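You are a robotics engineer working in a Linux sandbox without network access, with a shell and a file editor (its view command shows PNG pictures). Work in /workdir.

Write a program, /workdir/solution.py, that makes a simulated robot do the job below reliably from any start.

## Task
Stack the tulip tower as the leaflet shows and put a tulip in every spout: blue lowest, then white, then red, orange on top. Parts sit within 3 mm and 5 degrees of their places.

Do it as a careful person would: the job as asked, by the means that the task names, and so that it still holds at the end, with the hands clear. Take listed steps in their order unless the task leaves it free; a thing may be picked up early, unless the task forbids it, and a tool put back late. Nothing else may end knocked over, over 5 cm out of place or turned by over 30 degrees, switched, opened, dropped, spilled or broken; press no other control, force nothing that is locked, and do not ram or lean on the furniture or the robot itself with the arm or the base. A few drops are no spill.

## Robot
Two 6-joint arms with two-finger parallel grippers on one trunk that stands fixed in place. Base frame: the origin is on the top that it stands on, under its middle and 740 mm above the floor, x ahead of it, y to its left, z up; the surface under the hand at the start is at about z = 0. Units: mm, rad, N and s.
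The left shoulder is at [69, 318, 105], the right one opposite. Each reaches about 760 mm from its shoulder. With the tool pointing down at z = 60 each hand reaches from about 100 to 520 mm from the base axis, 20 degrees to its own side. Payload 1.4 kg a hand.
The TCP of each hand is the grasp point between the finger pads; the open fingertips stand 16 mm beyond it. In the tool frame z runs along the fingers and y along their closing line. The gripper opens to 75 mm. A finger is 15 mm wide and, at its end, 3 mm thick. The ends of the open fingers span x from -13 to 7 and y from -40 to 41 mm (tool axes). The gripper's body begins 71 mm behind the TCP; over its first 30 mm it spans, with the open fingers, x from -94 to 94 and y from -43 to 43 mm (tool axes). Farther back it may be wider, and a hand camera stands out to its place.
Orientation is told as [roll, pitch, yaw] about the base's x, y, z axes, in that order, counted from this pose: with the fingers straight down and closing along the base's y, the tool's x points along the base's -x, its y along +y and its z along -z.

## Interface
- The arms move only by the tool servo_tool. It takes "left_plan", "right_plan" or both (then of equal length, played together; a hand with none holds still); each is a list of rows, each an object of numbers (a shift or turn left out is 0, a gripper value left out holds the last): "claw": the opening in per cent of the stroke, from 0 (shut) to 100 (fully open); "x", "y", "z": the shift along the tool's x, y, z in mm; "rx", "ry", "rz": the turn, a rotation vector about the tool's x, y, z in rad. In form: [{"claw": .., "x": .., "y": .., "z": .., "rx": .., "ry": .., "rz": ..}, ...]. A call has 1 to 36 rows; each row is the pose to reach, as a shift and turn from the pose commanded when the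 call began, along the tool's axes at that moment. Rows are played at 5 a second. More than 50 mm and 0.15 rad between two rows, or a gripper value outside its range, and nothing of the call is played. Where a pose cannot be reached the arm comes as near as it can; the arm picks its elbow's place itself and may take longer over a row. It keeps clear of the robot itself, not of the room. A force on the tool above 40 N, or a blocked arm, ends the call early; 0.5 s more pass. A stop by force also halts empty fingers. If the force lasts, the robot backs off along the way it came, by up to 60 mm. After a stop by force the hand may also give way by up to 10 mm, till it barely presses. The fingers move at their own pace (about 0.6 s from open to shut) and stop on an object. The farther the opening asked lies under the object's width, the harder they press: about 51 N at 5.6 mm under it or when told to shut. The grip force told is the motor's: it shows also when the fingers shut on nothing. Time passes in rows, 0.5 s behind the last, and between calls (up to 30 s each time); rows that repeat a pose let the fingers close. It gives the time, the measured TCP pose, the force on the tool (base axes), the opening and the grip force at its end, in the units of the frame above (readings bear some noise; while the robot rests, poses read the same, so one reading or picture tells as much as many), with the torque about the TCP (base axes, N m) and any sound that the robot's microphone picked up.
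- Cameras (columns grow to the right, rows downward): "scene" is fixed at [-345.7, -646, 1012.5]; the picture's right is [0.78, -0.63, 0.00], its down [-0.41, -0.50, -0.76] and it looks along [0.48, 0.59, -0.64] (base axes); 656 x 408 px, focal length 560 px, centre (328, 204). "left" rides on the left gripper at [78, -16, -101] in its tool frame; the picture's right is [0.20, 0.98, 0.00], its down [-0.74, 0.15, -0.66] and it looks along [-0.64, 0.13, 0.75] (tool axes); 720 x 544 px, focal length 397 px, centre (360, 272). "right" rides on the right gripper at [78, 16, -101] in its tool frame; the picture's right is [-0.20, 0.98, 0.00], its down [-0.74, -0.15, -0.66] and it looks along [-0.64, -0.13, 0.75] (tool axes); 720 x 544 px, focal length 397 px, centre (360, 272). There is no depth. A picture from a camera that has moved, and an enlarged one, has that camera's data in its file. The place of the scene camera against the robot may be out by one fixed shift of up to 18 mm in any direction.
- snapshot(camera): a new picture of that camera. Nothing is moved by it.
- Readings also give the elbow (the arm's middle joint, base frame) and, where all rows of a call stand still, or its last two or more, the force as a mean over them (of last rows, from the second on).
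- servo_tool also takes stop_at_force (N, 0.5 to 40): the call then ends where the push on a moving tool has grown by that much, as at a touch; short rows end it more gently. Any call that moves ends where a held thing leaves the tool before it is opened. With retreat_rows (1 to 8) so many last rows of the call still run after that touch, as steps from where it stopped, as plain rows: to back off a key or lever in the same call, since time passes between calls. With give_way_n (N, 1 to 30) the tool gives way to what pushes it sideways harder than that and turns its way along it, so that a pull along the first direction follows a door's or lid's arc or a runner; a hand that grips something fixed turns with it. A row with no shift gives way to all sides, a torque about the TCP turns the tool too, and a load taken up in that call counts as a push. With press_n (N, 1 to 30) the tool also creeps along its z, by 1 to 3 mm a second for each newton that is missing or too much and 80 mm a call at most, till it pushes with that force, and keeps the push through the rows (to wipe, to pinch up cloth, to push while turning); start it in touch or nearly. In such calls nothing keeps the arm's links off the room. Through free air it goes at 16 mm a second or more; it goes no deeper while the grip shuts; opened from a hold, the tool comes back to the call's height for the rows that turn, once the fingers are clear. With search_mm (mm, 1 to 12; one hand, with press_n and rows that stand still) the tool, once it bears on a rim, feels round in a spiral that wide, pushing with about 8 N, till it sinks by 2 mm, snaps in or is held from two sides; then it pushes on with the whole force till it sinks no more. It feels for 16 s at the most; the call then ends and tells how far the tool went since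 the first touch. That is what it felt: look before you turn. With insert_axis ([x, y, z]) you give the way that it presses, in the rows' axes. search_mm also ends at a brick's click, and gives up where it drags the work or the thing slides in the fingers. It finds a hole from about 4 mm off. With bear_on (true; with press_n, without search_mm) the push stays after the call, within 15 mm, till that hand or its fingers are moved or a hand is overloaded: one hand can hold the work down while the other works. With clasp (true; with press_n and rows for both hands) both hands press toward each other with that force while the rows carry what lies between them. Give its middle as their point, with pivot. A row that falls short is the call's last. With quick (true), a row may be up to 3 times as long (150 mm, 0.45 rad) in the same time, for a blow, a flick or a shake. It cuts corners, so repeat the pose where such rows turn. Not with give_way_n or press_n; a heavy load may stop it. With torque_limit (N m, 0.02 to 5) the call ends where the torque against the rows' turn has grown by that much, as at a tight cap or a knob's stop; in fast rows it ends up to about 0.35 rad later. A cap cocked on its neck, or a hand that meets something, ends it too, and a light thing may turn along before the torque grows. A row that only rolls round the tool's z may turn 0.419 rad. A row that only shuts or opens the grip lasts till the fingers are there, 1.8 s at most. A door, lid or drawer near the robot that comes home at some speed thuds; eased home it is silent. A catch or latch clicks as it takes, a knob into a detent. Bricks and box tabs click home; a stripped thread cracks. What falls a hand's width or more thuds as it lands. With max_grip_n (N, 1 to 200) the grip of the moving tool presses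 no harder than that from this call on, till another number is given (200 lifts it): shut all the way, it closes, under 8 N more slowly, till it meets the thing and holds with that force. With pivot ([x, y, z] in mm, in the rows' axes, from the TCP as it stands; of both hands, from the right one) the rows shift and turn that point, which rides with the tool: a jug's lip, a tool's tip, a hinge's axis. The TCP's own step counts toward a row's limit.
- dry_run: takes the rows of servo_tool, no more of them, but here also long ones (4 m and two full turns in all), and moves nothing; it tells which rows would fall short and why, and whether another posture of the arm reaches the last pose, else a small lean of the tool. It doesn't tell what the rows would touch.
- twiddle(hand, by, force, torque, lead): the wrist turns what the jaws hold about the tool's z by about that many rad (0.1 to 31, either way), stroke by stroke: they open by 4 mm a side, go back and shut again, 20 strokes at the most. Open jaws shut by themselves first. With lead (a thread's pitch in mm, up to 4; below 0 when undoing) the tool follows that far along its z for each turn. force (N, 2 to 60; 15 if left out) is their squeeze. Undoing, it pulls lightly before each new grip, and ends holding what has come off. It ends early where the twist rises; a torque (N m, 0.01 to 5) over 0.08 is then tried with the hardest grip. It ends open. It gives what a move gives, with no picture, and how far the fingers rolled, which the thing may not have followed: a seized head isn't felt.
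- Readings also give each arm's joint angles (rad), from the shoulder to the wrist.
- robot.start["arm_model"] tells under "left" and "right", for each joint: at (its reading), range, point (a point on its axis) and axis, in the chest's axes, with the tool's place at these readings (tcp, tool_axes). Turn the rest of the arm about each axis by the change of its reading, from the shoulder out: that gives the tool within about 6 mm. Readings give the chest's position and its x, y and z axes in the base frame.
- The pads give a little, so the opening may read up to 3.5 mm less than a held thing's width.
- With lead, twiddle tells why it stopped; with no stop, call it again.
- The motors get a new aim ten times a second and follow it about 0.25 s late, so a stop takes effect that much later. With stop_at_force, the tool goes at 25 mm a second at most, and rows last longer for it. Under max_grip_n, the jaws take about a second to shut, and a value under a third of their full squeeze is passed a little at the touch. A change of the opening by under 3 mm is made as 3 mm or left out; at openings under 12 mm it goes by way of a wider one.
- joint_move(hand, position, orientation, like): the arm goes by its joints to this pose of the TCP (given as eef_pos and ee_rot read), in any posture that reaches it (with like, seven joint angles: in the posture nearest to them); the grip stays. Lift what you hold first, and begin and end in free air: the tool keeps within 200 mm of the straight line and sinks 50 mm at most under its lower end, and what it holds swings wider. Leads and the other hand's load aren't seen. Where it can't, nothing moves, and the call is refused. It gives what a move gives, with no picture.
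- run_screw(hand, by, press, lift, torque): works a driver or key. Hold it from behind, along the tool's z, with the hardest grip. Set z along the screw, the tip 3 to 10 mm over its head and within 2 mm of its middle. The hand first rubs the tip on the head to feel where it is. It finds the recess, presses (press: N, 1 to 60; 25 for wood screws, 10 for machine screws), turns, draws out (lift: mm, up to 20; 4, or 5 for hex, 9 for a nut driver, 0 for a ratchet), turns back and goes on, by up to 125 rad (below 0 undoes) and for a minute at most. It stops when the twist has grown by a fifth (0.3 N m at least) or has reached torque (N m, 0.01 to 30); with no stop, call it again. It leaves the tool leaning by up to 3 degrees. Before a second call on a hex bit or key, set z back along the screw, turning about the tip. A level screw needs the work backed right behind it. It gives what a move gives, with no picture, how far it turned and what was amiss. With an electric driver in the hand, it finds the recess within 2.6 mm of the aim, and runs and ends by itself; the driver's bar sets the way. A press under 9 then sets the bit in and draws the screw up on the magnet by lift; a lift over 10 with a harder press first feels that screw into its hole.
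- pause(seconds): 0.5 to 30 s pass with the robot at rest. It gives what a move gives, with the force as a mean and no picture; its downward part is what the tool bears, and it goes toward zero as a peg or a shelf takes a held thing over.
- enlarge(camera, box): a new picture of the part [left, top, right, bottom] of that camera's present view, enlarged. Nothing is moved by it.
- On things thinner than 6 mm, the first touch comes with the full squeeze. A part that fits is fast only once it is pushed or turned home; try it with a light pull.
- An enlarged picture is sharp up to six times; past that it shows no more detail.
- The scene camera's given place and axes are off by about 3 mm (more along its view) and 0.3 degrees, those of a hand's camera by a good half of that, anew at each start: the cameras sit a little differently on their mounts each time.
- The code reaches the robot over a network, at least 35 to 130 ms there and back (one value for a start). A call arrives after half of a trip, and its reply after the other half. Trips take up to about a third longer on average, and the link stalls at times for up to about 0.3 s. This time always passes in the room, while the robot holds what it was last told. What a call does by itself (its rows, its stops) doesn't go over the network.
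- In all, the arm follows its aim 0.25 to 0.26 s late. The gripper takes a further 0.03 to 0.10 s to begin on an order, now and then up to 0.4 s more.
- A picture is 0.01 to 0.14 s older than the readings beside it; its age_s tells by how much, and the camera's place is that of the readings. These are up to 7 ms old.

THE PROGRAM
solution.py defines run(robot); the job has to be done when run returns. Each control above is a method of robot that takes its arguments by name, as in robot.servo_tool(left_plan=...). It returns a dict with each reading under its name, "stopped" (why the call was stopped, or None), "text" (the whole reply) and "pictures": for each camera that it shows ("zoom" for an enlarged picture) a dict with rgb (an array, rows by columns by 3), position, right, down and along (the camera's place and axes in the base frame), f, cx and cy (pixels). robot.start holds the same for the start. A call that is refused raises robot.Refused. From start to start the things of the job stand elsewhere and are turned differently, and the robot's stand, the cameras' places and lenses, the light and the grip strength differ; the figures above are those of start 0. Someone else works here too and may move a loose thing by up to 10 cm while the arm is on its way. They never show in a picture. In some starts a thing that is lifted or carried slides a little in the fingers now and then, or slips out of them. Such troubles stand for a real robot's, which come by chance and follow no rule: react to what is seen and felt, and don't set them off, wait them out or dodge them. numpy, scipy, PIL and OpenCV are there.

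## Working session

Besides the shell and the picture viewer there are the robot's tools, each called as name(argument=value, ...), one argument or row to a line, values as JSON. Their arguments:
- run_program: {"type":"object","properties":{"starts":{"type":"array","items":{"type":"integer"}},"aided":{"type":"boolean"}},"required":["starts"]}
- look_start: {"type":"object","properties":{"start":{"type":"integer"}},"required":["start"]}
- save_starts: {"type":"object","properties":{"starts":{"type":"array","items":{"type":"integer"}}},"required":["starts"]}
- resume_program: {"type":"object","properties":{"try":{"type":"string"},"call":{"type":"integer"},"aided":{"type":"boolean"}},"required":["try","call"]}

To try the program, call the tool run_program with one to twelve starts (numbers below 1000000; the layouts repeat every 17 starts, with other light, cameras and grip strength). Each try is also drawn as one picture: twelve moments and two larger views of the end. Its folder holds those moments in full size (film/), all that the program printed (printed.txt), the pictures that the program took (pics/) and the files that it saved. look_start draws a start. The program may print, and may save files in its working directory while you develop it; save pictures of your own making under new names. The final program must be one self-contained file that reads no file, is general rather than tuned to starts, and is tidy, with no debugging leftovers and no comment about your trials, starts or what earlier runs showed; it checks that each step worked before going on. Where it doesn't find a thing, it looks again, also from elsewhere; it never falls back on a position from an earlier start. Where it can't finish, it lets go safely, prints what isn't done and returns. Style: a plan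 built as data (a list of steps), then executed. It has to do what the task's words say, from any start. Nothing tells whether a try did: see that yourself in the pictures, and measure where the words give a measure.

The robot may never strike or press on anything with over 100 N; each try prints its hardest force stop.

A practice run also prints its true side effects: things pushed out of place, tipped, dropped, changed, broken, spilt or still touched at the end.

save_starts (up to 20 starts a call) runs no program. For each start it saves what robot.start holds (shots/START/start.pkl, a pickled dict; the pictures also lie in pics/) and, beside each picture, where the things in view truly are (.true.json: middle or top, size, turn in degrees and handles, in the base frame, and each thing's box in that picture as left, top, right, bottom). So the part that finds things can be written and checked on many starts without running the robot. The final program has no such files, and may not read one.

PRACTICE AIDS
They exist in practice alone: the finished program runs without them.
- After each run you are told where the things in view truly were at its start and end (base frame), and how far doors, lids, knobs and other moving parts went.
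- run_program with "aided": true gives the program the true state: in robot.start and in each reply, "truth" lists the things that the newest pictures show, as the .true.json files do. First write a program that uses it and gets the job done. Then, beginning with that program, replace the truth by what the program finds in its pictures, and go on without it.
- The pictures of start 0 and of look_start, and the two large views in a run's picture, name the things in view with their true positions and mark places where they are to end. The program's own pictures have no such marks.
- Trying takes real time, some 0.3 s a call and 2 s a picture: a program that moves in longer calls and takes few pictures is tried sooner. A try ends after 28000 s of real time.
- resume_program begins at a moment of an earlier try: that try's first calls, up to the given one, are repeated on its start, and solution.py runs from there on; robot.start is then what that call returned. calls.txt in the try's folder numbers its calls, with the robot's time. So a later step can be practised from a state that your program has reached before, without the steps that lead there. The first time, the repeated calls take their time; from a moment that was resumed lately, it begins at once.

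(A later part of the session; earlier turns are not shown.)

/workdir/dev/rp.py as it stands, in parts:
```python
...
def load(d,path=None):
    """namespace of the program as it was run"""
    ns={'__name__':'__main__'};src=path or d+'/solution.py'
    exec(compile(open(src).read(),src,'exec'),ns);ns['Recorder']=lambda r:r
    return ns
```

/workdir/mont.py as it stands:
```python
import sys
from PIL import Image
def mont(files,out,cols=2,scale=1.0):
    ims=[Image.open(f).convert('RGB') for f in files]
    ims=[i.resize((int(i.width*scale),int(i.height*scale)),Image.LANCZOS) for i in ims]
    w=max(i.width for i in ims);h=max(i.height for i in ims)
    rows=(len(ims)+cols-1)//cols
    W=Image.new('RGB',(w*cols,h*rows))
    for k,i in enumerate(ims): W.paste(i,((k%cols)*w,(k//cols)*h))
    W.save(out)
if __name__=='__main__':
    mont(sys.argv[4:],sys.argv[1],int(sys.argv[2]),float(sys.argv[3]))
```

```bash
cd /workdir/dev; cat p9b*.py p9c*.py z_dev.py x5.py
```

```text
# ---------------------------------------------------------------- taking and setting down

ABOVE, OVERSHOOT = 6.0, 2.5


def misfit(thing, where):
    """How far a thing's foot is from a place across the way out and along it, and the angle between their axes."""
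    gap = thing.pose[:3, 3] - where.pose[:3, 3]
    return norm(np.cross(gap, where.up)), gap @ where.up, angle_between(thing.pose[:3, 2], where.pose[:3, 2])


def tool_for(thing, where, turn, height):
    """The tool's pose that holds a thing at a height over a place."""
    return shifted(where.pose, where.up * height) @ turn @ inv(thing.local)


@contextlib.contextmanager
def backing_off(arm, refuge, opening=None):
    """After trouble in a tight place the tool goes straight to the pose that refuge gives."""
    try:
        yield
    except Trouble:
        with contextlib.suppress(Trouble):
            arm.jaws(opening or arm.gap)
            arm.glide(refuge(), 5, free=False, least=0.1)
        raise


class Worker:
    """Takes things and sets them down, and checks each part of that by eye or by feel."""

    def __init__(self, bench):
        self.bench, self.planner = bench, Planner(bench)
        self.source = self.target = None

    def look(self, arm, needed, watched=None, radius=95):
        """Measures things and all about them with a hand's camera, and with the other two if they watch a point.

        Gives the fit if the needed things show.
        """
        bench = self.bench
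        views = [bench.picture(arm.lens)]
        if watched is not None:
            views += [bench.picture(lens, watched, radius) for lens in (bench.other(arm).lens, bench.scene)]
        rest = [thing for thing in bench.things if thing not in (arm.load, bench.leaflet)]
        return bench.fit(views, [rest] + [[arm.load]] * bool(arm.load), needed)

    def watch(self, thing, give, where, avoid=()):
        """Puts the idle arm out of the way of some postures, where it adds most to the view of a place."""
        bench, arm, kind = self.bench, give.arm, thing.kind
        links = arm.frames(give.postures[1])[0]
        company = arm_shapes(arm.side, links, kind.width) + [(thing.shape, links[6] @ inv(give.grip))]
        points = place(along(where.pose[:3, 3], where.up), [
            out * (0.7 * kind.width + 3) + EZ * (where.entry(kind) + z) for out in ring(8) for z in (-8, 8, 24, 40)])

        def merit(lens, solids):
            known = 0.05 * np.eye(3)
            for each in (lens, bench.scene, arm.lens.at(links[6] @ arm.camera.local)):
                sight = unit(points.mean(0) - each.eye)
                known += each.sees(points, solids).mean() * (np.eye(3) - np.outer(sight, sight))
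            return -np.log(np.trace(np.linalg.inv(known))) / 2

        bench.station(bench.other(arm), merit, [points.mean(0)], [*avoid, *give.postures], company)

    def take(self, thing, access):
        bench, arm, kind = self.bench, access.arm, thing.kind
        where = Place(thing.parent, thing.local if thing.seat is None else thing.seat)
        arm.jaws(kind.opening)
        bench.move(arm, access.postures[2:])
        views = self.sight(arm, thing, where)
        if kind.is_tulip:
            bench.read_colours([thing], views)
            if thing.kind is not kind or thing not in bench.things:
                raise Trouble(f"what was taken for a {kind.name} is none")
        start = arm.tool.pose
        with backing_off(arm, lambda: start, kind.opening):
            for share in (0,) if where.parent else (0.55, 0):
                arm.glide(thing.pose @ access.turn @ access.grip @ frame(share * access.back), 7)
                self.sight(arm, thing, where)
            goal = thing.pose @ access.turn @ access.grip
            arm.settle(goal, goal[:3, 3], 2.5)
            arm.jaws(0)
            if abs(arm.gap - kind.width) > 4:
                raise Trouble(f"the grip on the {kind.name} is amiss")
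        thing.local = thing.local @ access.turn
        bench.attach(thing, arm)
        self.source, lifted = where, shifted(arm.tool.pose, where.up * (where.entry(kind) + CLEAR))
        with backing_off(arm, lambda: lifted):
            arm.glide(lifted, 5, free=False, least=0.8)

    def sight(self, arm, thing, where):
        """The views of a thing that is to be taken; if it doesn't show, it or what it stands on is missing."""
        root = thing.chain()[-1]
        fit = self.look(arm, [root])
        if not fit or fit.denies([thing]):
            gone = thing if fit else root
            self.bench.lose(gone, [where] * (gone is not root))
            raise Trouble(f"the {gone.kind.name} is not where it was")
        return fit.views

    def give(self, arm, where):
        bench, thing = self.bench, arm.load
        kind, entry = thing.kind, where.entry(thing.kind)
        self.target = where
        for _ in range(3):
            access, = self.planner.options(thing, where, arm)
            if access.cost == np.inf:
                raise Trouble(f"the {kind.name} can't be set down as it is held")
            bench.move(arm, access.postures[1:2])
            self.watch(thing, access, where)
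            self.measure(arm, where)
            if norm(offset(inv(access.grip), thing.local, np.zeros(3)) * (1, 1, 1, 60, 60, 60)) < 5:
                break

        def raised():
            return shifted(arm.tool.pose, where.up * (entry + CLEAR - misfit(thing, where)[1]))

        with backing_off(arm, raised):
            self.insert(arm, where, access.turn)
        arm.jaws(kind.opening)
        bench.put(thing, where)
        away = arm.tool.pose @ frame(access.back)
        with contextlib.suppress(Trouble), backing_off(arm, lambda: away):
            arm.glide(away, 7, least=0.5)
        self.confirm(thing, where, arm)

    def measure(self, arm, where):
        """How the held thing lies to a place. Over a seat, both have to show."""
        thing = arm.load
        if not self.look(arm, [thing, where.parent] if where.parent else [], where.mouth(thing.kind)) and where.parent:
            if not self.look(arm, [where.parent], where.mouth(thing.kind)):
                self.bench.lose(where.parent.chain()[-1])
                raise Trouble(f"the {where.parent.kind.name} is not where it was")
            raise Trouble(f"the {thing.kind.name} doesn't show in the hand")
        LOG('   misfit', np.round(misfit(thing, where) * np.array([1, 1, 1 / DEG]), 1))
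        return misfit(thing, where)

    def line_up(self, arm, where, turn):
        """Brings the held thing just over a place, and in line with it if that is a seat."""
        thing = arm.load
        height = where.entry(thing.kind) + ABOVE
        arm.glide(tool_for(thing, where, turn, height), 5)
        for _ in range(4 if where.parent else 0):
            across, _, lean = self.measure(arm, where)
            if across > 1.0 or lean > 1.5 * DEG:
                arm.settle(tool_for(thing, where, turn, height), thing.pose[:3, 3], 0.8, where.up)
            if across < 2.0 and lean < 2.5 * DEG:
                break

    def insert(self, arm, where, turn):
        """Pushes the held thing home; if it meets the rim, it is lined up anew."""
        thing = arm.load
        entry = where.entry(thing.kind)
        for _ in range(4):
            self.line_up(arm, where, turn)
            if entry > 12:
                arm.glide(tool_for(thing, where, turn, entry - 12), 3, free=False)
                LOG('   stage', np.round(misfit(thing, where) * np.array([1, 1, 1 / DEG]), 1))
                if misfit(thing, where)[1] > entry - 5:
                    continue
            for push in (OVERSHOOT, 2 * OVERSHOOT):
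                arm.glide(tool_for(thing, where, turn, -push), 3, free=False)
                across, height, _ = self.measure(arm, where)
                if height < (1.8 if where.parent else 3) and (across < 3.5 or not where.parent):
                    return
                if where.parent and height > entry - 2.5:
                    break
        raise Trouble(f"the {thing.kind.name} doesn't go home")

    def confirm(self, thing, where, arm=None):
        """Checks that a thing is at a place, and that it sits well if that is a seat.

        It looks from where the arm is, if one is given, and then from elsewhere.
        """
        bench, shun = self.bench, []
        for viewer in (arm, None):
            bench.put(thing, where)
            if not viewer:
                viewer = bench.nearest_arm(thing.centre)
                bench.inspect(viewer, thing, shun)
            seen = self.look(viewer, [thing], where.mouth(thing.kind))
            shun.append(viewer.lens.eye)
            LOG('   after', bool(seen), np.round(misfit(thing, where) * np.array([1, 1, 1 / DEG]), 1))
            limits = (3.5, 3, 6.5 * DEG) if thing.kind.is_tulip else (2.5, 2, 3 * DEG)
            if seen and (not where.parent or np.all(np.abs(misfit(thing, where)) < limits)):
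                thing.seat = where.seat if where.parent else None
                return
        if not seen:
            bench.lose(thing)
        raise Trouble(f"the {thing.kind.name} {'sits askew' if seen else 'is not where it was left'}")

    def notice_slips(self):
        for arm in self.bench.arms:
            if arm.load and arm.gap < 2:
                near = [where for where in (self.source, self.target) if where and where.parent
                        and norm(where.mouth(arm.load.kind) - arm.load.pose[:3, 3]) < 70]
                print(f"The {arm.load.kind.name} has slipped from the hand.")
                self.bench.lose(arm.load, near)

    def find_missing(self):
        """Seeks what is missing: in the seats where it might be, on the table near its last place, and everywhere."""
        bench = self.bench
        lenses = [bench.scene] + [arm.lens for arm in bench.arms]
        while bench.clues:
            thing, point, places = bench.clues.pop()
            for where in places:
                if thing not in bench.things:
                    with contextlib.suppress(Trouble):
                        self.confirm(thing, where)
                    bench.clues = [clue for clue in bench.clues if clue[0] is not thing]
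            if thing not in bench.things:
                bench.search(SPOTS[norm(SPOTS - point * (1, 1, 0)) < 170], True, lenses)
        bench.search(SPOTS, True, lenses * 2)


# ---------------------------------------------------------------- the plan

@dataclass
class Step:
    """Fill all seats of one sort on a base with things of a kind."""
    kind: Kind
    base: Kind
    seat: str

    def __str__(self):
        return f"{self.kind.name} in every {self.seat} of the {self.base.name}"


STACKING = [Step(LARGE, PLINTH, "top"),
            Step(MEDIUM, LARGE, "top"),
            Step(SMALL, MEDIUM, "top"),
            Step(SPIRE, SMALL, "top")]
PLAN = STACKING + [Step(TULIPS[BLUE], LARGE, "spout"),
                   Step(TULIPS[WHITE], MEDIUM, "spout"),
                   Step(TULIPS[RED], SMALL, "spout"),
                   Step(TULIPS[ORANGE], SPIRE, "spout")]
PATIENCE, ROUNDS, CRAMPED = 10, 3, 9.0


class Job(Worker):
    """Carries out the steps of the plan, and takes up again what goes wrong."""

    def placed(self, step):
        return [thing for thing in self.bench.all(step.kind)
                if thing.seat is not None and thing.parent.kind is step.base]

    def done(self, step):
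        return len(self.placed(step)) == len(step.base.seats[step.seat])

    def making_room(self):
        """The move that takes a part out of the way early if the growing tower would bar it, or None."""
        plinth, seat, foreseen = self.bench.all(PLINTH)[0], np.eye(4), {}
        for step in STACKING:
            seat = seat @ step.base.seats[step.seat][0]
            for thing in self.bench.all(step.kind):
                if not self.done(step):
                    later = Planner(self.bench, foreseen)
                    now, then = (min(access.cost for access in planner.options(thing)) for planner in (self.planner, later))
                    if then > max(CRAMPED, now + 3):
                        with contextlib.suppress(Trouble):
                            return self.planner.detour([thing], [Place(plinth, seat)], later)
                    foreseen[thing] = plinth.pose @ seat

    def next_move(self, step):
        bench = self.bench
        if not bench.all(step.base) or not bench.all(PLINTH):
            raise Trouble("the tower is missing")
        base = bench.all(step.base)[0]
        places = self.planner.free_places(base, step.seat)
        for arm in bench.arms:
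            if arm.load and arm.load.kind is step.kind:
                return self.planner.choose([arm.load], places, arm)
            if arm.load:
                return self.planner.shelve(arm)
        things = [thing for thing in bench.all(step.kind) if thing not in self.placed(step) and len(bench.group(thing)) == 1]
        if not things:
            for holder in bench.all(HOLDER) * step.kind.is_tulip:
                bench.read_holder(holder)
            raise Trouble(f"a {step.kind.name} is missing")
        return self.making_room() or self.planner.choose([thing for thing in things if thing.parent is base] or things, places)

    def carry(self, thing, take, give, where):
        arm = give.arm
        LOG('ITEM', thing.kind.name, arm.name, round(np.degrees(np.arctan2(give.grip[0,2],-give.grip[2,2]))), '%.0f+%.0f' % (take.cost, give.cost), where.parent and where.parent.kind.name, 'call', self.bench.robot.n, 'cpu %.0f real %.0f' % (time.process_time(), time.time() - T0))
        try:
            if not arm.load:
                self.watch(thing, give, where, take.postures)
                self.take(thing, take)
            self.give(arm, where)
            for each in self.bench.arms:
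                each.sore.clear()
        except Trouble:
            self.notice_slips()
            if thing in self.bench.things:
                arm.sore.append((give if arm.load or take.postures is None else take).postures[0])
            raise

    def persist(self, action, finished):
        """Repeats an action till it has finished its work, or has had too much trouble. Tells whether it has."""
        troubles = 0
        while not finished() and troubles < PATIENCE:
            try:
                self.notice_slips()
                action()
            except Trouble as trouble:
                print(f"Trying again, as {trouble}.")
                LOG('TROUBLE', self.bench.robot.n, trouble)
                troubles += 1
        return finished()

    def survey(self):
        return self.persist(self.bench.survey, lambda: self.bench.surveyed)

    def fulfil(self, step):
        def advance():
            self.find_missing()
            self.carry(*self.next_move(step))

        return self.persist(advance, lambda: self.done(step))

    def audit(self):
        """Looks at the whole tower, and more closely at each of its parts that doesn't show plainly."""
        bench = self.bench
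        for plinth in bench.all(PLINTH):
            parts, fit = [thing for thing in bench.group(plinth) if thing.seat is not None], None
            points = np.array([thing.centre for thing in [plinth] + parts])
            with contextlib.suppress(Trouble):
                for arm in bench.arms:
                    bench.station(arm, lambda lens, solids: lens.sees(points, solids, 40).mean()
                                  + bench.scene.sees(points, solids, 40).mean(), [points.mean(0)])
                fit = self.look(bench.arms[0], [plinth], points.mean(0), 200)
            for thing in parts:
                if thing in bench.things and not (fit and fit.shows([thing])):
                    LOG('AUDIT', thing.kind.name)
                    with contextlib.suppress(Trouble):
                        self.confirm(thing, Place(thing.parent, thing.seat))

    def let_go(self):
        """Sets down what the hands still hold, and takes them clear of the tower."""
        bench = self.bench
        for arm in bench.arms:
            self.persist(lambda: arm.load and self.carry(*self.planner.shelve(arm)), lambda: not arm.load)
        for arm, plinth in itertools.product(bench.arms, bench.all(PLINTH)):
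            with contextlib.suppress(Trouble):
                bench.station(arm, lambda lens, _: min(norm((lens.eye - plinth.centre)[:2]), 400) / 400)


def run(robot):
    job = Job(Bench(robot))
    if job.survey():
        for _ in range(ROUNDS):
            if not all(job.fulfil(step) for step in PLAN):
                break
            job.audit()
            if all(job.done(step) for step in PLAN):
                break
    job.let_go()
    undone = [step for step in PLAN if not job.done(step)]
    print("\n".join(f"Not done: {step}." for step in undone) or "The tower is stacked, with a tulip in every spout.")


# ---- development hooks (never part of the final program)
import pickle, time, os
from PIL import Image
np.set_printoptions(precision=1, suppress=True, linewidth=200)
TIMES, T0 = {}, time.time()
def LOG(*a):
    with open('dev.log', 'a') as f: print(*a, file=f)
class Recorder:
    def __init__(self, robot):
        self._r, self.start, self.Refused, self.n, self.t = robot, robot.start, robot.Refused, 0, 0
        self.f = open('calls.pkl', 'wb'); pickle.dump(robot.start, self.f); self.truth = None
    def __getattr__(self, name):
        def call(**kw):
            t0 = time.time()
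            try: r = getattr(self._r, name)(**kw); e = TIMES.setdefault(name + ':' + kw.get('camera', ''), [0, 0]); e[0] += 1; e[1] += time.time() - t0
            except self.Refused as e:
                pickle.dump((name, None, str(e)), self.f); LOG('REFUSED', name, e); raise
            self.n += 1; self.t = r.get('time_s', self.t)
            s = {k: v for k, v in r.items() if k != 'pictures'}
            s['pictures'] = {c: dict(p, rgb=cv2.imencode('.png', np.asarray(p['rgb']), [cv2.IMWRITE_PNG_COMPRESSION, 1])[1]) for c, p in r.get('pictures', {}).items()}
            pickle.dump((name, kw, s), self.f); self.f.flush()
            if r.get('truth'): self.truth = r['truth']
            if r.get('stopped'): LOG('STOPPED', self.n, r['stopped'])
            return r
        return call
def _draw(view, bodies, others):
    im = np.clip(255 * (view.rgb / 255) ** .8, 0, 255).astype(np.uint8).copy()
    S = solids_of(dict.fromkeys(list(bodies) + list(others)))
    for b in bodies:
        e = Edges(view, b.shape, b.pose, S, 500)
        for p, w in zip(e.pixels, e.weights):
            cv2.circle(im, tuple(np.rint(p * 16).astype(int)), 12, (0, 255, 0) if w > .5 else (255, 0, 255), -1, cv2.LINE_AA, 4)
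    return im
_fit = Bench.fit
_count = itertools.count()
DRAW = True
def _dev_fit(self, views, groups, needed=(), **o):
    k = next(_count); t = time.process_time()
    made = []
    init = Fit.__init__
    def spy(f, *a, **kw):
        init(f, *a, **kw); made.append(f)
        sc = lambda b=None, v=None: '%.2f/%d' % (f.tally(b, v)[2] / (f.tally(b, v)[0] + 8), f.tally(b, v)[0])
        txt = ' '.join(v.name[0] + ':' + sc(None, v) for v in views)
        txt += ' | ' + ' '.join(b.kind.name[:5] + ':' + sc([b]) for g in groups for b in g if b in needed or f.denies([b]))
        for a_ in self.arms:
            if a_.tool in f.slots:
                d = offset(f.before[a_.tool][0], a_.tool.local, a_.tool.anchor); txt += ' | %s %s %s' % (a_.name[0], d[:3], d[3:] / DEG) if abs(d[:3]).max() > 2 else ''
        for b in needed:
            d = offset(f.before[b][0], b.local, b.anchor); txt += ' | %s %s %s' % (b.kind.name[:5], d[:3], d[3:] / DEG) if abs(d * [1, 1, 1, 60, 60, 60]).max() > .7 else ''
        LOG('  fit', k, 'call', getattr(self.robot, 'n', 0), txt, '%.1fs' % (time.process_time() - t))
        if DRAW:
            os.makedirs('fits', exist_ok=True)
            for v in views: Image.fromarray(_draw(v, [b for g in groups for b in g], self.bodies())).save('fits/%03d_%s.jpg' % (k, v.name), quality=85)
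    Fit.__init__ = spy
    try: r = _fit(self, views, groups, needed, **o)
    finally: Fit.__init__ = init
    if r is None: LOG('  fit', k, 'REJECTED')
    return r
Bench.fit = _dev_fit
_rec = recognise
def recognise(view, kinds, spot, known, fallen):
    t = time.process_time(); s, k, p = _rec(view, kinds, spot, known, fallen)
    LOG('  recognise', view.name, spot[:2], '%.2f' % s, k and (k.name, p[:3, 3], round(np.degrees(np.arccos(min(1, p[2, 2]))))), '%.1fs' % (time.process_time() - t))
    return s, k, p
KINDS = {k.name: k for k in CHINA + list(TULIPS.values()) + [SOME_TULIP, HOLDER, LEAFLET]}
def dump_world(bench, name='world.pkl'):
    th = bench.things
    pickle.dump(dict(things=[(t.kind.name, t.pose, th.index(t.parent) if t.parent in th else None, t.seat) for t in th],
                     scene=(bench.scene.camera.local, bench.scene.f), arms=[(a.errors, a.doubt, a.motors, a.way) for a in bench.arms]), open(name, 'wb'))


_run, _survey = run, Bench.survey
BENCH = []
def _dev_survey(self):
    BENCH.append(self)
    try: _survey(self)
    finally: dump_world(self)
Bench.survey = _dev_survey
def run(robot):
    try: _run(Recorder(robot))
    finally:
        dump_world(BENCH[0], 'end.pkl')
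        LOG('END cpu %.0f real %.0f' % (time.process_time(), time.time() - T0))
```

```bash
cd /workdir/runs; cat 021_start0/printed.txt | head -30; head -80 021_start0/dev.log | cut -c1-260
```

```text
Trying again, as the spire is not where it was.
Trying again, as the spire is not where it was.
Trying again, as the spire is not where it was.
Trying again, as the spire is not where it was.
Trying again, as the spire is not where it was.
Trying again, as the spire is not where it was.
Trying again, as the spire is not where it was.
Trying again, as the spire is not where it was.
Trying again, as the spire is not where it was.
Trying again, as the spire is not where it was.
Not done: large tier in every top of the plinth.
Not done: medium tier in every top of the large tier.
Not done: small tier in every top of the medium tier.
Not done: spire in every top of the small tier.
Not done: blue tulip in every spout of the large tier.
Not done: white tulip in every spout of the medium tier.
Not done: red tulip in every spout of the small tier.
Not done: orange tulip in every spout of the spire.
  recognise scene [660. 165.] 0.54 ('leaflet', array([516.1,  30.8,  -0.8]), 0) 0.2s
  recognise scene [285. 450.] 0.69 ('holder', array([257.5, 402.4,  -0. ]), 0) 1.0s
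  recognise scene [ 255. -120.] 0.69 ('holder', array([ 245.5, -122.9,   -0. ]), 0) 0.5s
  recognise scene [135.  15.] 0.74 ('large tier', array([131.7,  20.9,  -0. ]), 0) 1.5s
  recognise scene [420. 210.] 0.76 ('medium tier', array([419.8, 204.5,  -0. ]), 0) 1.3s
  recognise scene [240. 105.] 0.68 ('plinth', array([280.1, 136.7,  -0. ]), 0) 1.0s
  recognise scene [510. 345.] 0.77 ('small tier', array([499.5, 331.9,  -0. ]), 0) 0.6s
  recognise scene [315. 240.] 0.74 ('spire', array([320. , 245.8,   0. ]), 0) 0.3s
  fit 0 call 19 l:0.39/568 | tulip:0.06/80 mediu:0.16/69 small:0.16/70 spire:0.07/66 | l [  5.5 -14.3   7.9] [ 1.4 -3.5 -2.5] 0.3s
  fit 0 call 19 l:0.42/565 | tulip:0.06/79 mediu:0.25/69 small:0.19/71 spire:0.11/66 | l [ -0.4 -12.7   3.9] [ 1.6 -3.3 -3. ] 0.9s
  fit 1 call 22 l:0.49/402 | small:0.13/80 | l [ 7.2  5.7 -3.3] [-0.4 -0.4  0.3] 0.3s
  fit 2 call 25 l:0.32/606 | tulip:0.21/48 tulip:0.09/48 tulip:0.09/52 tulip:0.31/52 large:0.19/46 | l [12.  -2.2 -0.1] [ 0.6 -0.3  0.2] 0.5s
  fit 2 call 25 l:0.50/581 | large:0.30/47 | l [12.  -2.6 -3.7] [0.3 0.1 0.4] 1.2s
  fit 3 call 29 r:0.60/403 | large:0.23/55 | r [ -7.2 -20.2   1.8] [-2.3 -1.3  0.5] 0.4s
  fit 4 call 32 r:0.63/891 | tulip:0.28/65 large:0.27/61 plint:0.22/49 | r [ 6.4  2.  -3.6] [-0.3  0.1 -0.2] 0.3s
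  fit 5 call 35 r:0.53/636 | tulip:0.08/48 tulip:0.27/47 tulip:0.16/48 | r [-4.9  1.7  1.5] [ 0.3 -0.1 -0.6] 0.4s
  fit 6 call 38 l:0.69/729 | tulip:0.01/57 | l [-15.1  -2.4   0.2] [-0.9  0.3  1.1] 0.2s
  fit 7 call 39 l:0.71/708 s:0.75/756 | holde:0.66/133 tulip:0.04/155 | l [-2.5 -1.7  0.6] [-1.1 -1.7  4.1] | holde [ 0.2 -1.9 -0.1] [-0.   0.   4.1] 0.4s
  fit 8 call 42 r:0.71/364 |  | r [ 3.  -1.3 -4.8] [ 0.1 -0.4 -0.5] 0.2s
  fit 9 call 43 r:0.72/361 s:0.05/45 | holde:0.54/87 0.3s
  fit 9 call 43 r:0.71/366 s:0.04/74 | holde:0.51/95 | holde [ 1.2 -0.5  0.1] [-0.   0.   0.1] 0.8s
  fit 9 call 43 r:0.72/360 s:0.00/0 | holde:0.64/70 1.0s
  fit 10 call 43 r:0.72/360 | holde:0.64/70 0.2s
  fit 11 call 46 r:0.66/551 | large:0.30/45 0.4s
  fit 12 call 47 r:0.79/426 s:0.83/221 | holde:0.73/111 0.3s
ITEM spire left 16 1+0 None call 47 cpu 19 real 114
  fit 13 call 53 l:0.39/697 | holde:0.23/59 mediu:0.24/81 small:0.16/77 spire:0.10/89 white:0.03/87 | l [5.6 1.8 2.1] [ 0.2 -0.5 -0.8] 0.3s
  fit 13 call 53 l:0.37/674 | holde:0.22/54 mediu:0.23/75 small:0.15/70 spire:0.09/82 white:0.09/89 | l [5.  1.3 2.5] [ 0.2 -0.6 -0.7] | spire [ 0.1 -0.7  0. ] [ 0. -0.  0.] 0.7s
  fit 13 REJECTED
TROUBLE 53 the spire is not where it was
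  recognise scene [315. 240.] 0.76 ('spire', array([321.8, 251. ,   0.1]), 0) 0.6s
ITEM spire left 16 1+0 None call 59 cpu 23 real 140
  fit 14 call 64 l:0.38/692 | holde:0.26/60 mediu:0.24/84 small:0.18/77 white:0.03/93 spire:0.11/89 | l [5.9 2.  1.9] [ 0.3 -0.4 -0.5] | spire [-0.9  1.5  0. ] [ 0.  0. -0.] 0.3s
  fit 14 call 64 l:0.35/669 | holde:0.23/59 mediu:0.24/85 small:0.18/78 white:0.10/97 spire:0.11/88 | l [4.8 1.4 2.5] [ 0.4 -0.4 -0.6] | spire [2.4 2.4 0. ] [ 0.   0.  -0.1] 0.8s
  fit 14 REJECTED
TROUBLE 64 the spire is not where it was
  recognise scene [315. 240.] 0.75 ('spire', array([321.8, 251. ,   0.1]), 0) 0.8s
ITEM spire left 16 1+0 None call 70 cpu 27 real 163
  fit 15 call 75 l:0.35/643 | holde:0.24/59 mediu:0.25/82 small:0.17/77 white:0.09/96 spire:0.12/88 | l [4.7 0.1 2.2] [ 0.1 -0.5 -0.7] | spire [2.1 2.1 0. ] [ 0.   0.  -0.1] 0.3s
  fit 15 call 75 l:0.35/645 | holde:0.25/58 mediu:0.25/83 small:0.16/78 white:0.10/97 spire:0.16/88 | l [4.6 1.  2.3] [ 0.2 -0.5 -0.6] | spire [ 2.4 -9.2  0. ] [0.  0.  0.8] 0.7s
  fit 15 REJECTED
TROUBLE 75 the spire is not where it was
  recognise scene [315. 240.] 0.76 ('spire', array([321.8, 251. ,   0.1]), 0) 0.8s
ITEM spire left 16 1+0 None call 79 cpu 32 real 185
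  fit 16 call 84 l:0.40/699 | holde:0.29/59 mediu:0.20/83 small:0.16/76 white:0.05/87 spire:0.09/89 | l [6.1 0.5 1.8] [-0.2 -0.6 -0.5] | spire [-0.8  0.9  0. ] [0.  0.  0.1] 0.3s
  fit 16 call 84 l:0.36/669 | holde:0.25/60 mediu:0.24/83 small:0.19/79 white:0.09/96 spire:0.12/88 | l [4.2 0.2 2.1] [ 0.3 -0.6 -0.4] | spire [2.7 1.8 0. ] [-0.   0.  -0.1] 0.8s
  fit 16 REJECTED
TROUBLE 84 the spire is not where it was
  recognise scene [315. 240.] 0.75 ('spire', array([321.8, 251.1,   0.1]), 0) 0.7s
ITEM spire left 24 1+0 None call 90 cpu 36 real 212
  fit 17 call 95 l:0.37/677 | holde:0.27/61 mediu:0.23/79 small:0.17/77 white:0.03/91 spire:0.07/87 | l [5.4 0.1 0.9] [-0.5 -0.6 -0.4] | spire [-0.6  5.2  0. ] [ 0.  -0.   0.2] 0.3s
  fit 17 call 95 l:0.40/630 | holde:0.21/55 small:0.15/69 white:0.14/89 spire:0.20/81 | spire [ 6.4 -3.3  0. ] [ 0.   0.  -0.8] 0.8s
  fit 17 REJECTED
TROUBLE 95 the spire is not where it was
  recognise scene [315. 240.] 0.75 ('spire', array([321.9, 251.1,  -0. ]), 0) 0.7s
ITEM spire left 16 0+0 None call 99 cpu 40 real 236
  fit 18 call 102 l:0.40/704 | holde:0.30/61 mediu:0.24/80 small:0.15/79 white:0.05/88 spire:0.09/89 | l [6.2 1.5 1.7] [-0.3 -0.7 -0.3] | spire [-1.   1.1 -0. ] [ 0.   0.  -0.1] 0.3s
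  fit 18 call 102 l:0.35/662 | holde:0.25/59 mediu:0.24/83 small:0.17/80 white:0.10/97 spire:0.11/89 | l [3.9 1.2 2.6] [ 0.2 -0.7 -0.3] | spire [ 2.6 -3.2  0. ] [ 0.  -0.   0.2] 0.8s
  fit 18 REJECTED
TROUBLE 102 the spire is not where it was
  recognise scene [315. 240.] 0.76 ('spire', array([321.8, 251. ,   0.1]), 0) 0.7s
ITEM spire left 16 1+0 None call 106 cpu 45 real 254
  fit 19 call 109 l:0.40/700 | holde:0.29/59 mediu:0.21/83 small:0.15/78 white:0.05/88 spire:0.07/86 | l [5.1 1.1 0.4] [-0.4 -0.6 -0.4] | spire [-2.7  3.6  0. ] [-0. -0. -0.] 0.3s
  fit 19 call 109 l:0.36/672 | holde:0.27/58 mediu:0.23/83 small:0.18/80 white:0.09/97 spire:0.12/88 | l [3.1 0.7 1.9] [ 0.1 -0.6 -0.3] | spire [1.6 2.1 0. ] [ 0.   0.  -0.1] 0.8s
  fit 19 REJECTED
TROUBLE 109 the spire is not where it was
  recognise scene [315. 240.] 0.75 ('spire', array([321.8, 251. ,   0.1]), 0) 0.7s
ITEM spire left 16 1+0 None call 113 cpu 49 real 273
  fit 20 call 116 l:0.39/697 | holde:0.29/60 mediu:0.23/83 small:0.19/80 white:0.08/89 spire:0.11/88 | l [4.5 1.4 2.2] [ 0.1 -0.8 -0.1] | spire [1.4 1.4 0. ] [-0.   0.  -0.1] 0.3s
  fit 20 call 116 l:0.36/666 | holde:0.26/58 mediu:0.24/83 small:0.18/81 white:0.09/96 spire:0.15/88 | l [3.6 1.9 2.6] [ 0.2 -0.6 -0.3] | spire [ 6.1 -5.9  0. ] [ 0.   0.  -0.2] 0.7s
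  fit 20 REJECTED
TROUBLE 116 the spire is not where it was
  recognise scene [315. 240.] 0.75 ('spire', array([321.8, 251.1,   0.1]), 0) 0.7s
ITEM spire left 16 1+0 None call 120 cpu 53 real 293
  fit 21 call 123 l:0.40/692 | holde:0.32/61 mediu:0.22/83 small:0.15/78 white:0.05/87 spire:0.09/89 | l [5.4 1.  1.4] [-0.4 -0.7 -0.3] | spire [-1.7  1.  -0. ] [ 0.   0.  -0.1] 0.3s
  fit 21 call 123 l:0.36/645 | holde:0.26/60 mediu:0.23/83 small:0.19/78 white:0.09/97 spire:0.14/88 | l [3.4 1.2 2.5] [ 0.2 -0.6 -0.3] | spire [ 1.9 -7.8 -0. ] [-0.  -0.  -0.3] 0.8s
  fit 21 REJECTED
TROUBLE 123 the spire is not where it was
  recognise scene [315. 240.] 0.75 ('spire', array([321.8, 251. ,   0.1]), 0) 0.7s
ITEM spire left 16 1+0 None call 127 cpu 57 real 309
```

```bash
cd /workdir/runs/021_start0; python /workdir/mont.py /tmp/a.png 2 1 fits/000_left.jpg fits/002_left.jpg fits/007_left.jpg fits/013_left.jpg
```

```text
(no output)
```

View /tmp/a.png

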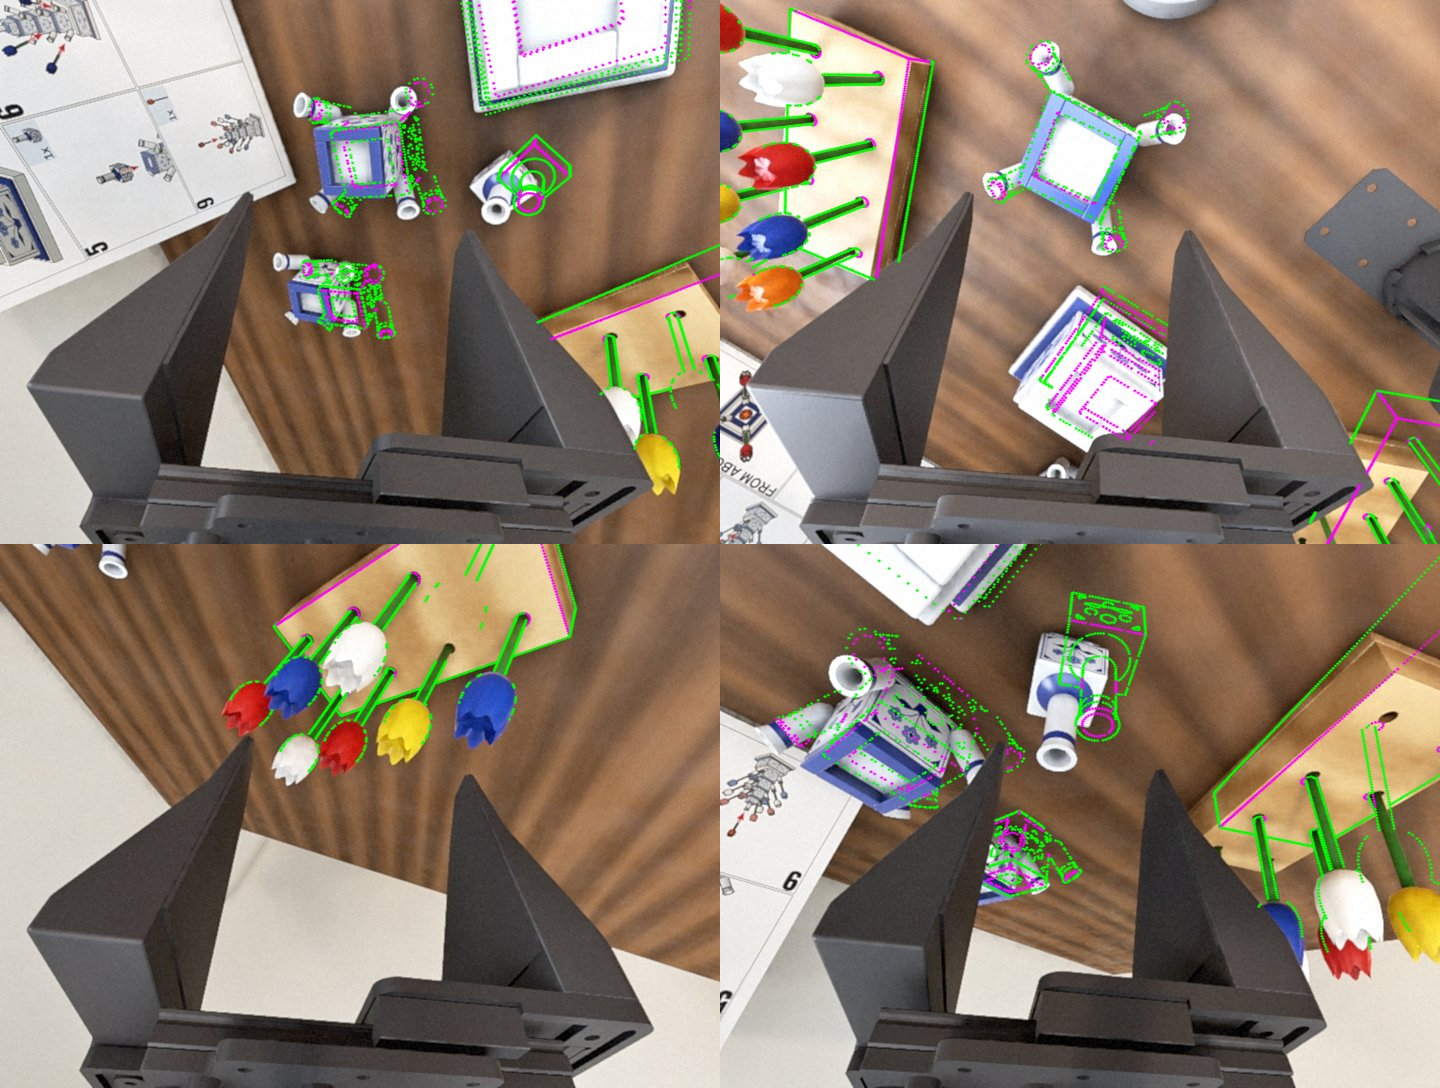

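```bash
cd /workdir; ls shots/0 shots/0/*; python - <<'E'
import json,glob
for f in glob.glob('shots/0/**/*scene*.true.json',recursive=True):
    d=json.load(open(f))
    for t in (d if isinstance(d,list) else d.get('things',d)): print(t)
E
ls runs/021_start0 | head -20; cat dev/w.py dev/rp.py dev/cases.py dev/cs.py
```

```text
shots/0/start.pkl

shots/0:
pics
start.pkl

shots/0/pics:
000_left.json
000_left.png
000_left.true.json
000_right.json
000_right.png
000_right.true.json
000_scene.json
000_scene.png
000_scene.true.json
{'name': 'large tower tier', 'centre': [140.0, 34.0, 29.0], 'size': [104.0, 104.0, 58.0], 'yaw': -172.0, 'tilt': 0, 'foot_top_z': [0.0, 58.0], 'box': [275, 278, 337, 326]}
{'name': 'medium tower tier', 'centre': [432.0, 218.0, 29.0], 'size': [96.0, 96.0, 58.0], 'yaw': -9.0, 'tilt': 0, 'foot_top_z': [0.0, 58.0], 'box': [327, 192, 373, 225]}
{'name': 'small tower tier', 'centre': [513.0, 347.0, 29.0], 'size': [88.0, 88.0, 58.0], 'yaw': -11.0, 'tilt': 0, 'foot_top_z': [0.0, 58.0], 'box': [323, 162, 361, 188]}
{'name': 'tower spire', 'centre': [331.0, 260.0, 35.0], 'size': [33.0, 33.0, 70.0], 'yaw': 34.0, 'tilt': 0, 'foot_top_z': [0.0, 70.0], 'box': [303, 204, 319, 229]}
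{'name': 'blue wooden tulip', 'centre': [198.0, 406.0, 66.0], 'size': [25.0, 24.0, 115.0], 'yaw': -60.0, 'tilt': 2, 'foot_top_z': [8.0, 124.0], 'box': [232, 180, 242, 211]}
{'name': 'blue wooden tulip', 'centre': [273.0, -85.0, 66.0], 'size': [25.0, 24.0, 115.0], 'yaw': -77.0, 'tilt': 2, 'foot_top_z': [8.0, 124.0], 'box': [381, 274, 393, 308]}
{'name': 'blue wooden tulip', 'centre': [301.0, 412.0, 66.0], 'size': [25.0, 24.0, 115.0], 'yaw': -60.0, 'tilt': 2, 'foot_top_z': [8.0, 124.0], 'box': [263, 165, 273, 195]}
{'name': 'blue wooden tulip', 'centre': [238.0, -140.0, 66.0], 'size': [25.0, 24.0, 115.0], 'yaw': -77.0, 'tilt': 2, 'foot_top_z': [8.0, 124.0], 'box': [387, 297, 400, 331]}
{'name': 'white wooden tulip', 'centre': [261.0, 389.0, 66.0], 'size': [25.0, 24.0, 115.0], 'yaw': -60.0, 'tilt': 2, 'foot_top_z': [8.0, 124.0], 'box': [255, 174, 265, 205]}
{'name': 'white wooden tulip', 'centre': [183.0, -105.0, 66.0], 'size': [25.0, 24.0, 115.0], 'yaw': -77.0, 'tilt': 2, 'foot_top_z': [8.0, 124.0], 'box': [357, 300, 369, 334]}
{'name': 'white wooden tulip', 'centre': [318.0, 475.0, 66.0], 'size': [25.0, 24.0, 115.0], 'yaw': -60.0, 'tilt': 2, 'foot_top_z': [8.0, 124.0], 'box': [256, 152, 265, 175]}
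{'name': 'white wooden tulip', 'centre': [328.0, -119.0, 66.0], 'size': [25.0, 24.0, 115.0], 'yaw': -77.0, 'tilt': 2, 'foot_top_z': [8.0, 124.0], 'box': [410, 271, 422, 305]}
{'name': 'red wooden tulip', 'centre': [278.0, 452.0, 66.0], 'size': [25.0, 24.0, 115.0], 'yaw': -60.0, 'tilt': 2, 'foot_top_z': [8.0, 124.0], 'box': [248, 161, 257, 192]}
{'name': 'red wooden tulip', 'centre': [189.0, -151.0, 66.0], 'size': [25.0, 24.0, 115.0], 'yaw': -77.0, 'tilt': 2, 'foot_top_z': [8.0, 124.0], 'box': [373, 314, 386, 345]}
{'name': 'red wooden tulip', 'centre': [341.0, 435.0, 66.0], 'size': [25.0, 24.0, 115.0], 'yaw': -60.0, 'tilt': 2, 'foot_top_z': [8.0, 124.0], 'box': [270, 156, 280, 186]}
{'name': 'red wooden tulip', 'centre': [228.0, -95.0, 66.0], 'size': [25.0, 24.0, 115.0], 'yaw': -77.0, 'tilt': 2, 'foot_top_z': [8.0, 124.0], 'box': [369, 287, 382, 321]}
calls.pkl
calls.txt
dev.log
end.pkl
film
film.png
fits
pics
printed.txt
solution.py
world.pkl
from dv import *
KINDS = {k.name: k for k in CHINA + list(TULIPS.values()) + [SOME_TULIP, HOLDER, LEAFLET]}
def world(d):
    s=int(d.split('start')[1])
    class R: start=pickle.load(open(d+'/calls.pkl','rb'))
    b=Bench(R);W=pickle.load(open(d+'/world.pkl','rb'));b.missing={}
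    for name,pose,par,seat in W['things']:
        b.things.append(standing(KINDS[name],pose) if par is None else None)
    for k,(name,pose,par,seat) in enumerate(W['things']):
        if par is not None:
            P=b.things[par];seat=min(sum(P.kind.seats.values(),[]),key=lambda s:abs(s-seat).sum());b.things[k]=seated(KINDS[name],P,seat)
    b.leaflet=b.all(LEAFLET)[0];b.scene.camera.local=W['scene'][0]
    for a,(e,D,m,w) in zip(b.arms,W['arms']): a.errors,a.doubt,a.motors,a.way=e,D,m,w;a.aim=m;a.predict()
    return b
"""replay helper: from rp import *; R=Replay(dir)"""
import pickle,cv2,numpy as np,os,sys
class End(BaseException): pass
class Replay:
    class Refused(Exception): pass
    def __init__(s,d,stop=None,strict=True):
        s.f=open(d+'/calls.pkl','rb');s.start=pickle.load(s.f);s.n=0;s.stop=stop;s.strict=strict
    def __getattr__(s,name):
        def call(**kw):
            if s.stop and s.n>=s.stop: raise End()
            try: nm,k,r=pickle.load(s.f)
            except EOFError: raise End()
            if nm!=name: print('DIVERGED at',s.n+1,nm,name);raise End()
            if k is None: raise s.Refused(r)
            s.n+=1;s.last=r
            r['pictures']={c:dict(p,rgb=cv2.imdecode(p['rgb'],1)) for c,p in r['pictures'].items()}
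            return r
        return call
def calls(d):
    f=open(d+'/calls.pkl','rb');pickle.load(f)
    while 1:
        try: yield pickle.load(f)
        except EOFError: return
def load(d,path=None):
    """namespace of the program as it was run"""
    ns={'__name__':'__main__'};src=path or d+'/solution.py'
    exec(compile(open(src).read(),src,'exec'),ns);ns['Recorder']=lambda r:r
    return ns
"""python cases.py rundir... : replay and dump every top-level fit as plain data -> rundir/cases.pkl"""
import sys,os,pickle; sys.path.insert(0,'/workdir/dev'); os.makedirs('/tmp/rp',exist_ok=True)
from rp import *
import io,contextlib
for d in [os.path.abspath(x) for x in sys.argv[1:]]:
    cwd=os.getcwd();os.chdir('/tmp/rp')
    ns=load(d);ns['DRAW']=False;R=Replay(d);B=ns['Bench'];old=B.fit;depth=[0];out=open(d+'/cases.pkl','wb')
    V=ns['View'];vi=V.__init__
    def init(s,name,picture,camera): vi(s,name,picture,camera);s.picture=picture
    V.__init__=init
    def fit(b,views,groups,needed=(),**k):
        if depth[0]: return old(b,views,groups,needed,**k)
        th=b.things;tools=[a.tool for a in b.arms]
        par=lambda t:None if t.parent is None else ('t',th.index(t.parent)) if t.parent in th else ('a',tools.index(t.parent))
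        f=sys._getframe(1);names=[]
        while f: names.append(f.f_code.co_name);f=f.f_back
        c=dict(k=int(repr(ns['_count'])[6:-1]),n=R.n,stack=names[:5],things=[(t.kind.name,t.local,t.doubt,t.pivot,par(t),t.seat,t.play) for t in th],
            arms=[(a.errors,a.doubt,a.motors,a.way,a.gap,th.index(a.load) if a.load else None) for a in b.arms],scene=b.scene.camera.local,
            views=[(v.name,dict(v.picture,rgb=cv2.imencode('.png',v.picture['rgb'])[1])) for v in views],groups=[[th.index(t) for t in g] for g in groups],needed=[th.index(t) for t in needed])
        c=pickle.loads(pickle.dumps(c))
        depth[0]=1
        try: r=old(b,views,groups,needed,**k)
        finally: depth[0]=0
        c['ok']=r is not None;pickle.dump(c,out);return r
    B.fit=fit
    with contextlib.redirect_stdout(io.StringIO()):
        try: ns['run'](R)
        except End: print('END',file=sys.stderr)
    out.close();os.chdir(cwd)
from dv import *
KINDS = {k.name: k for k in CHINA + list(TULIPS.values()) + [SOME_TULIP, HOLDER, LEAFLET]}
def cases(d):
    f=open(d+'/cases.pkl','rb')
    while 1:
        try: yield pickle.load(f)
        except EOFError: return
_b={}
def restore(d,c,views=None):
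    if d not in _b:
        class R: start=pickle.load(open(d+'/calls.pkl','rb'))
        _b[d]=Bench(R)
    b=_b[d];b.missing={};b.scene.camera.local=c['scene']
    b.things=[Thing(l,D,KINDS[n].shape,pv,None,KINDS[n],s,pl,None if s is None else seated(KINDS[n],None,s).rest) for n,l,D,pv,p,s,pl in c['things']]
    for t,row in zip(b.things,c['things']):
        p=row[4];t.parent=p and (b.things[p[1]] if p[0]=='t' else b.arms[p[1]].tool)
    b.leaflet=(b.all(LEAFLET) or [None])[0]
    for a,(e,D,m,w,g,l) in zip(b.arms,c['arms']): a.errors,a.doubt,a.motors,a.way,a.gap=e,D,m,w,g;a.aim=m;a.load=None if l is None else b.things[l];a.predict()
    cam=lambda n:Body(np.eye(4),spread(2,0.03),pivot=np.zeros(3),parent=b.scene.camera) if n=='scene' else next(a.camera for a in b.arms if a.name==n)
    if views is None: views=[View(n,dict(p,rgb=cv2.imdecode(p['rgb'],1)),cam(n)) for n,p in c['views']]
    else:
        for v in views: v.camera=cam(v.name)
    return b,views,[[b.things[i] for i in g] for g in c['groups']],[b.things[i] for i in c['needed']]
def case(d,k): return next(c for c in cases(d) if c['k']==k)
```

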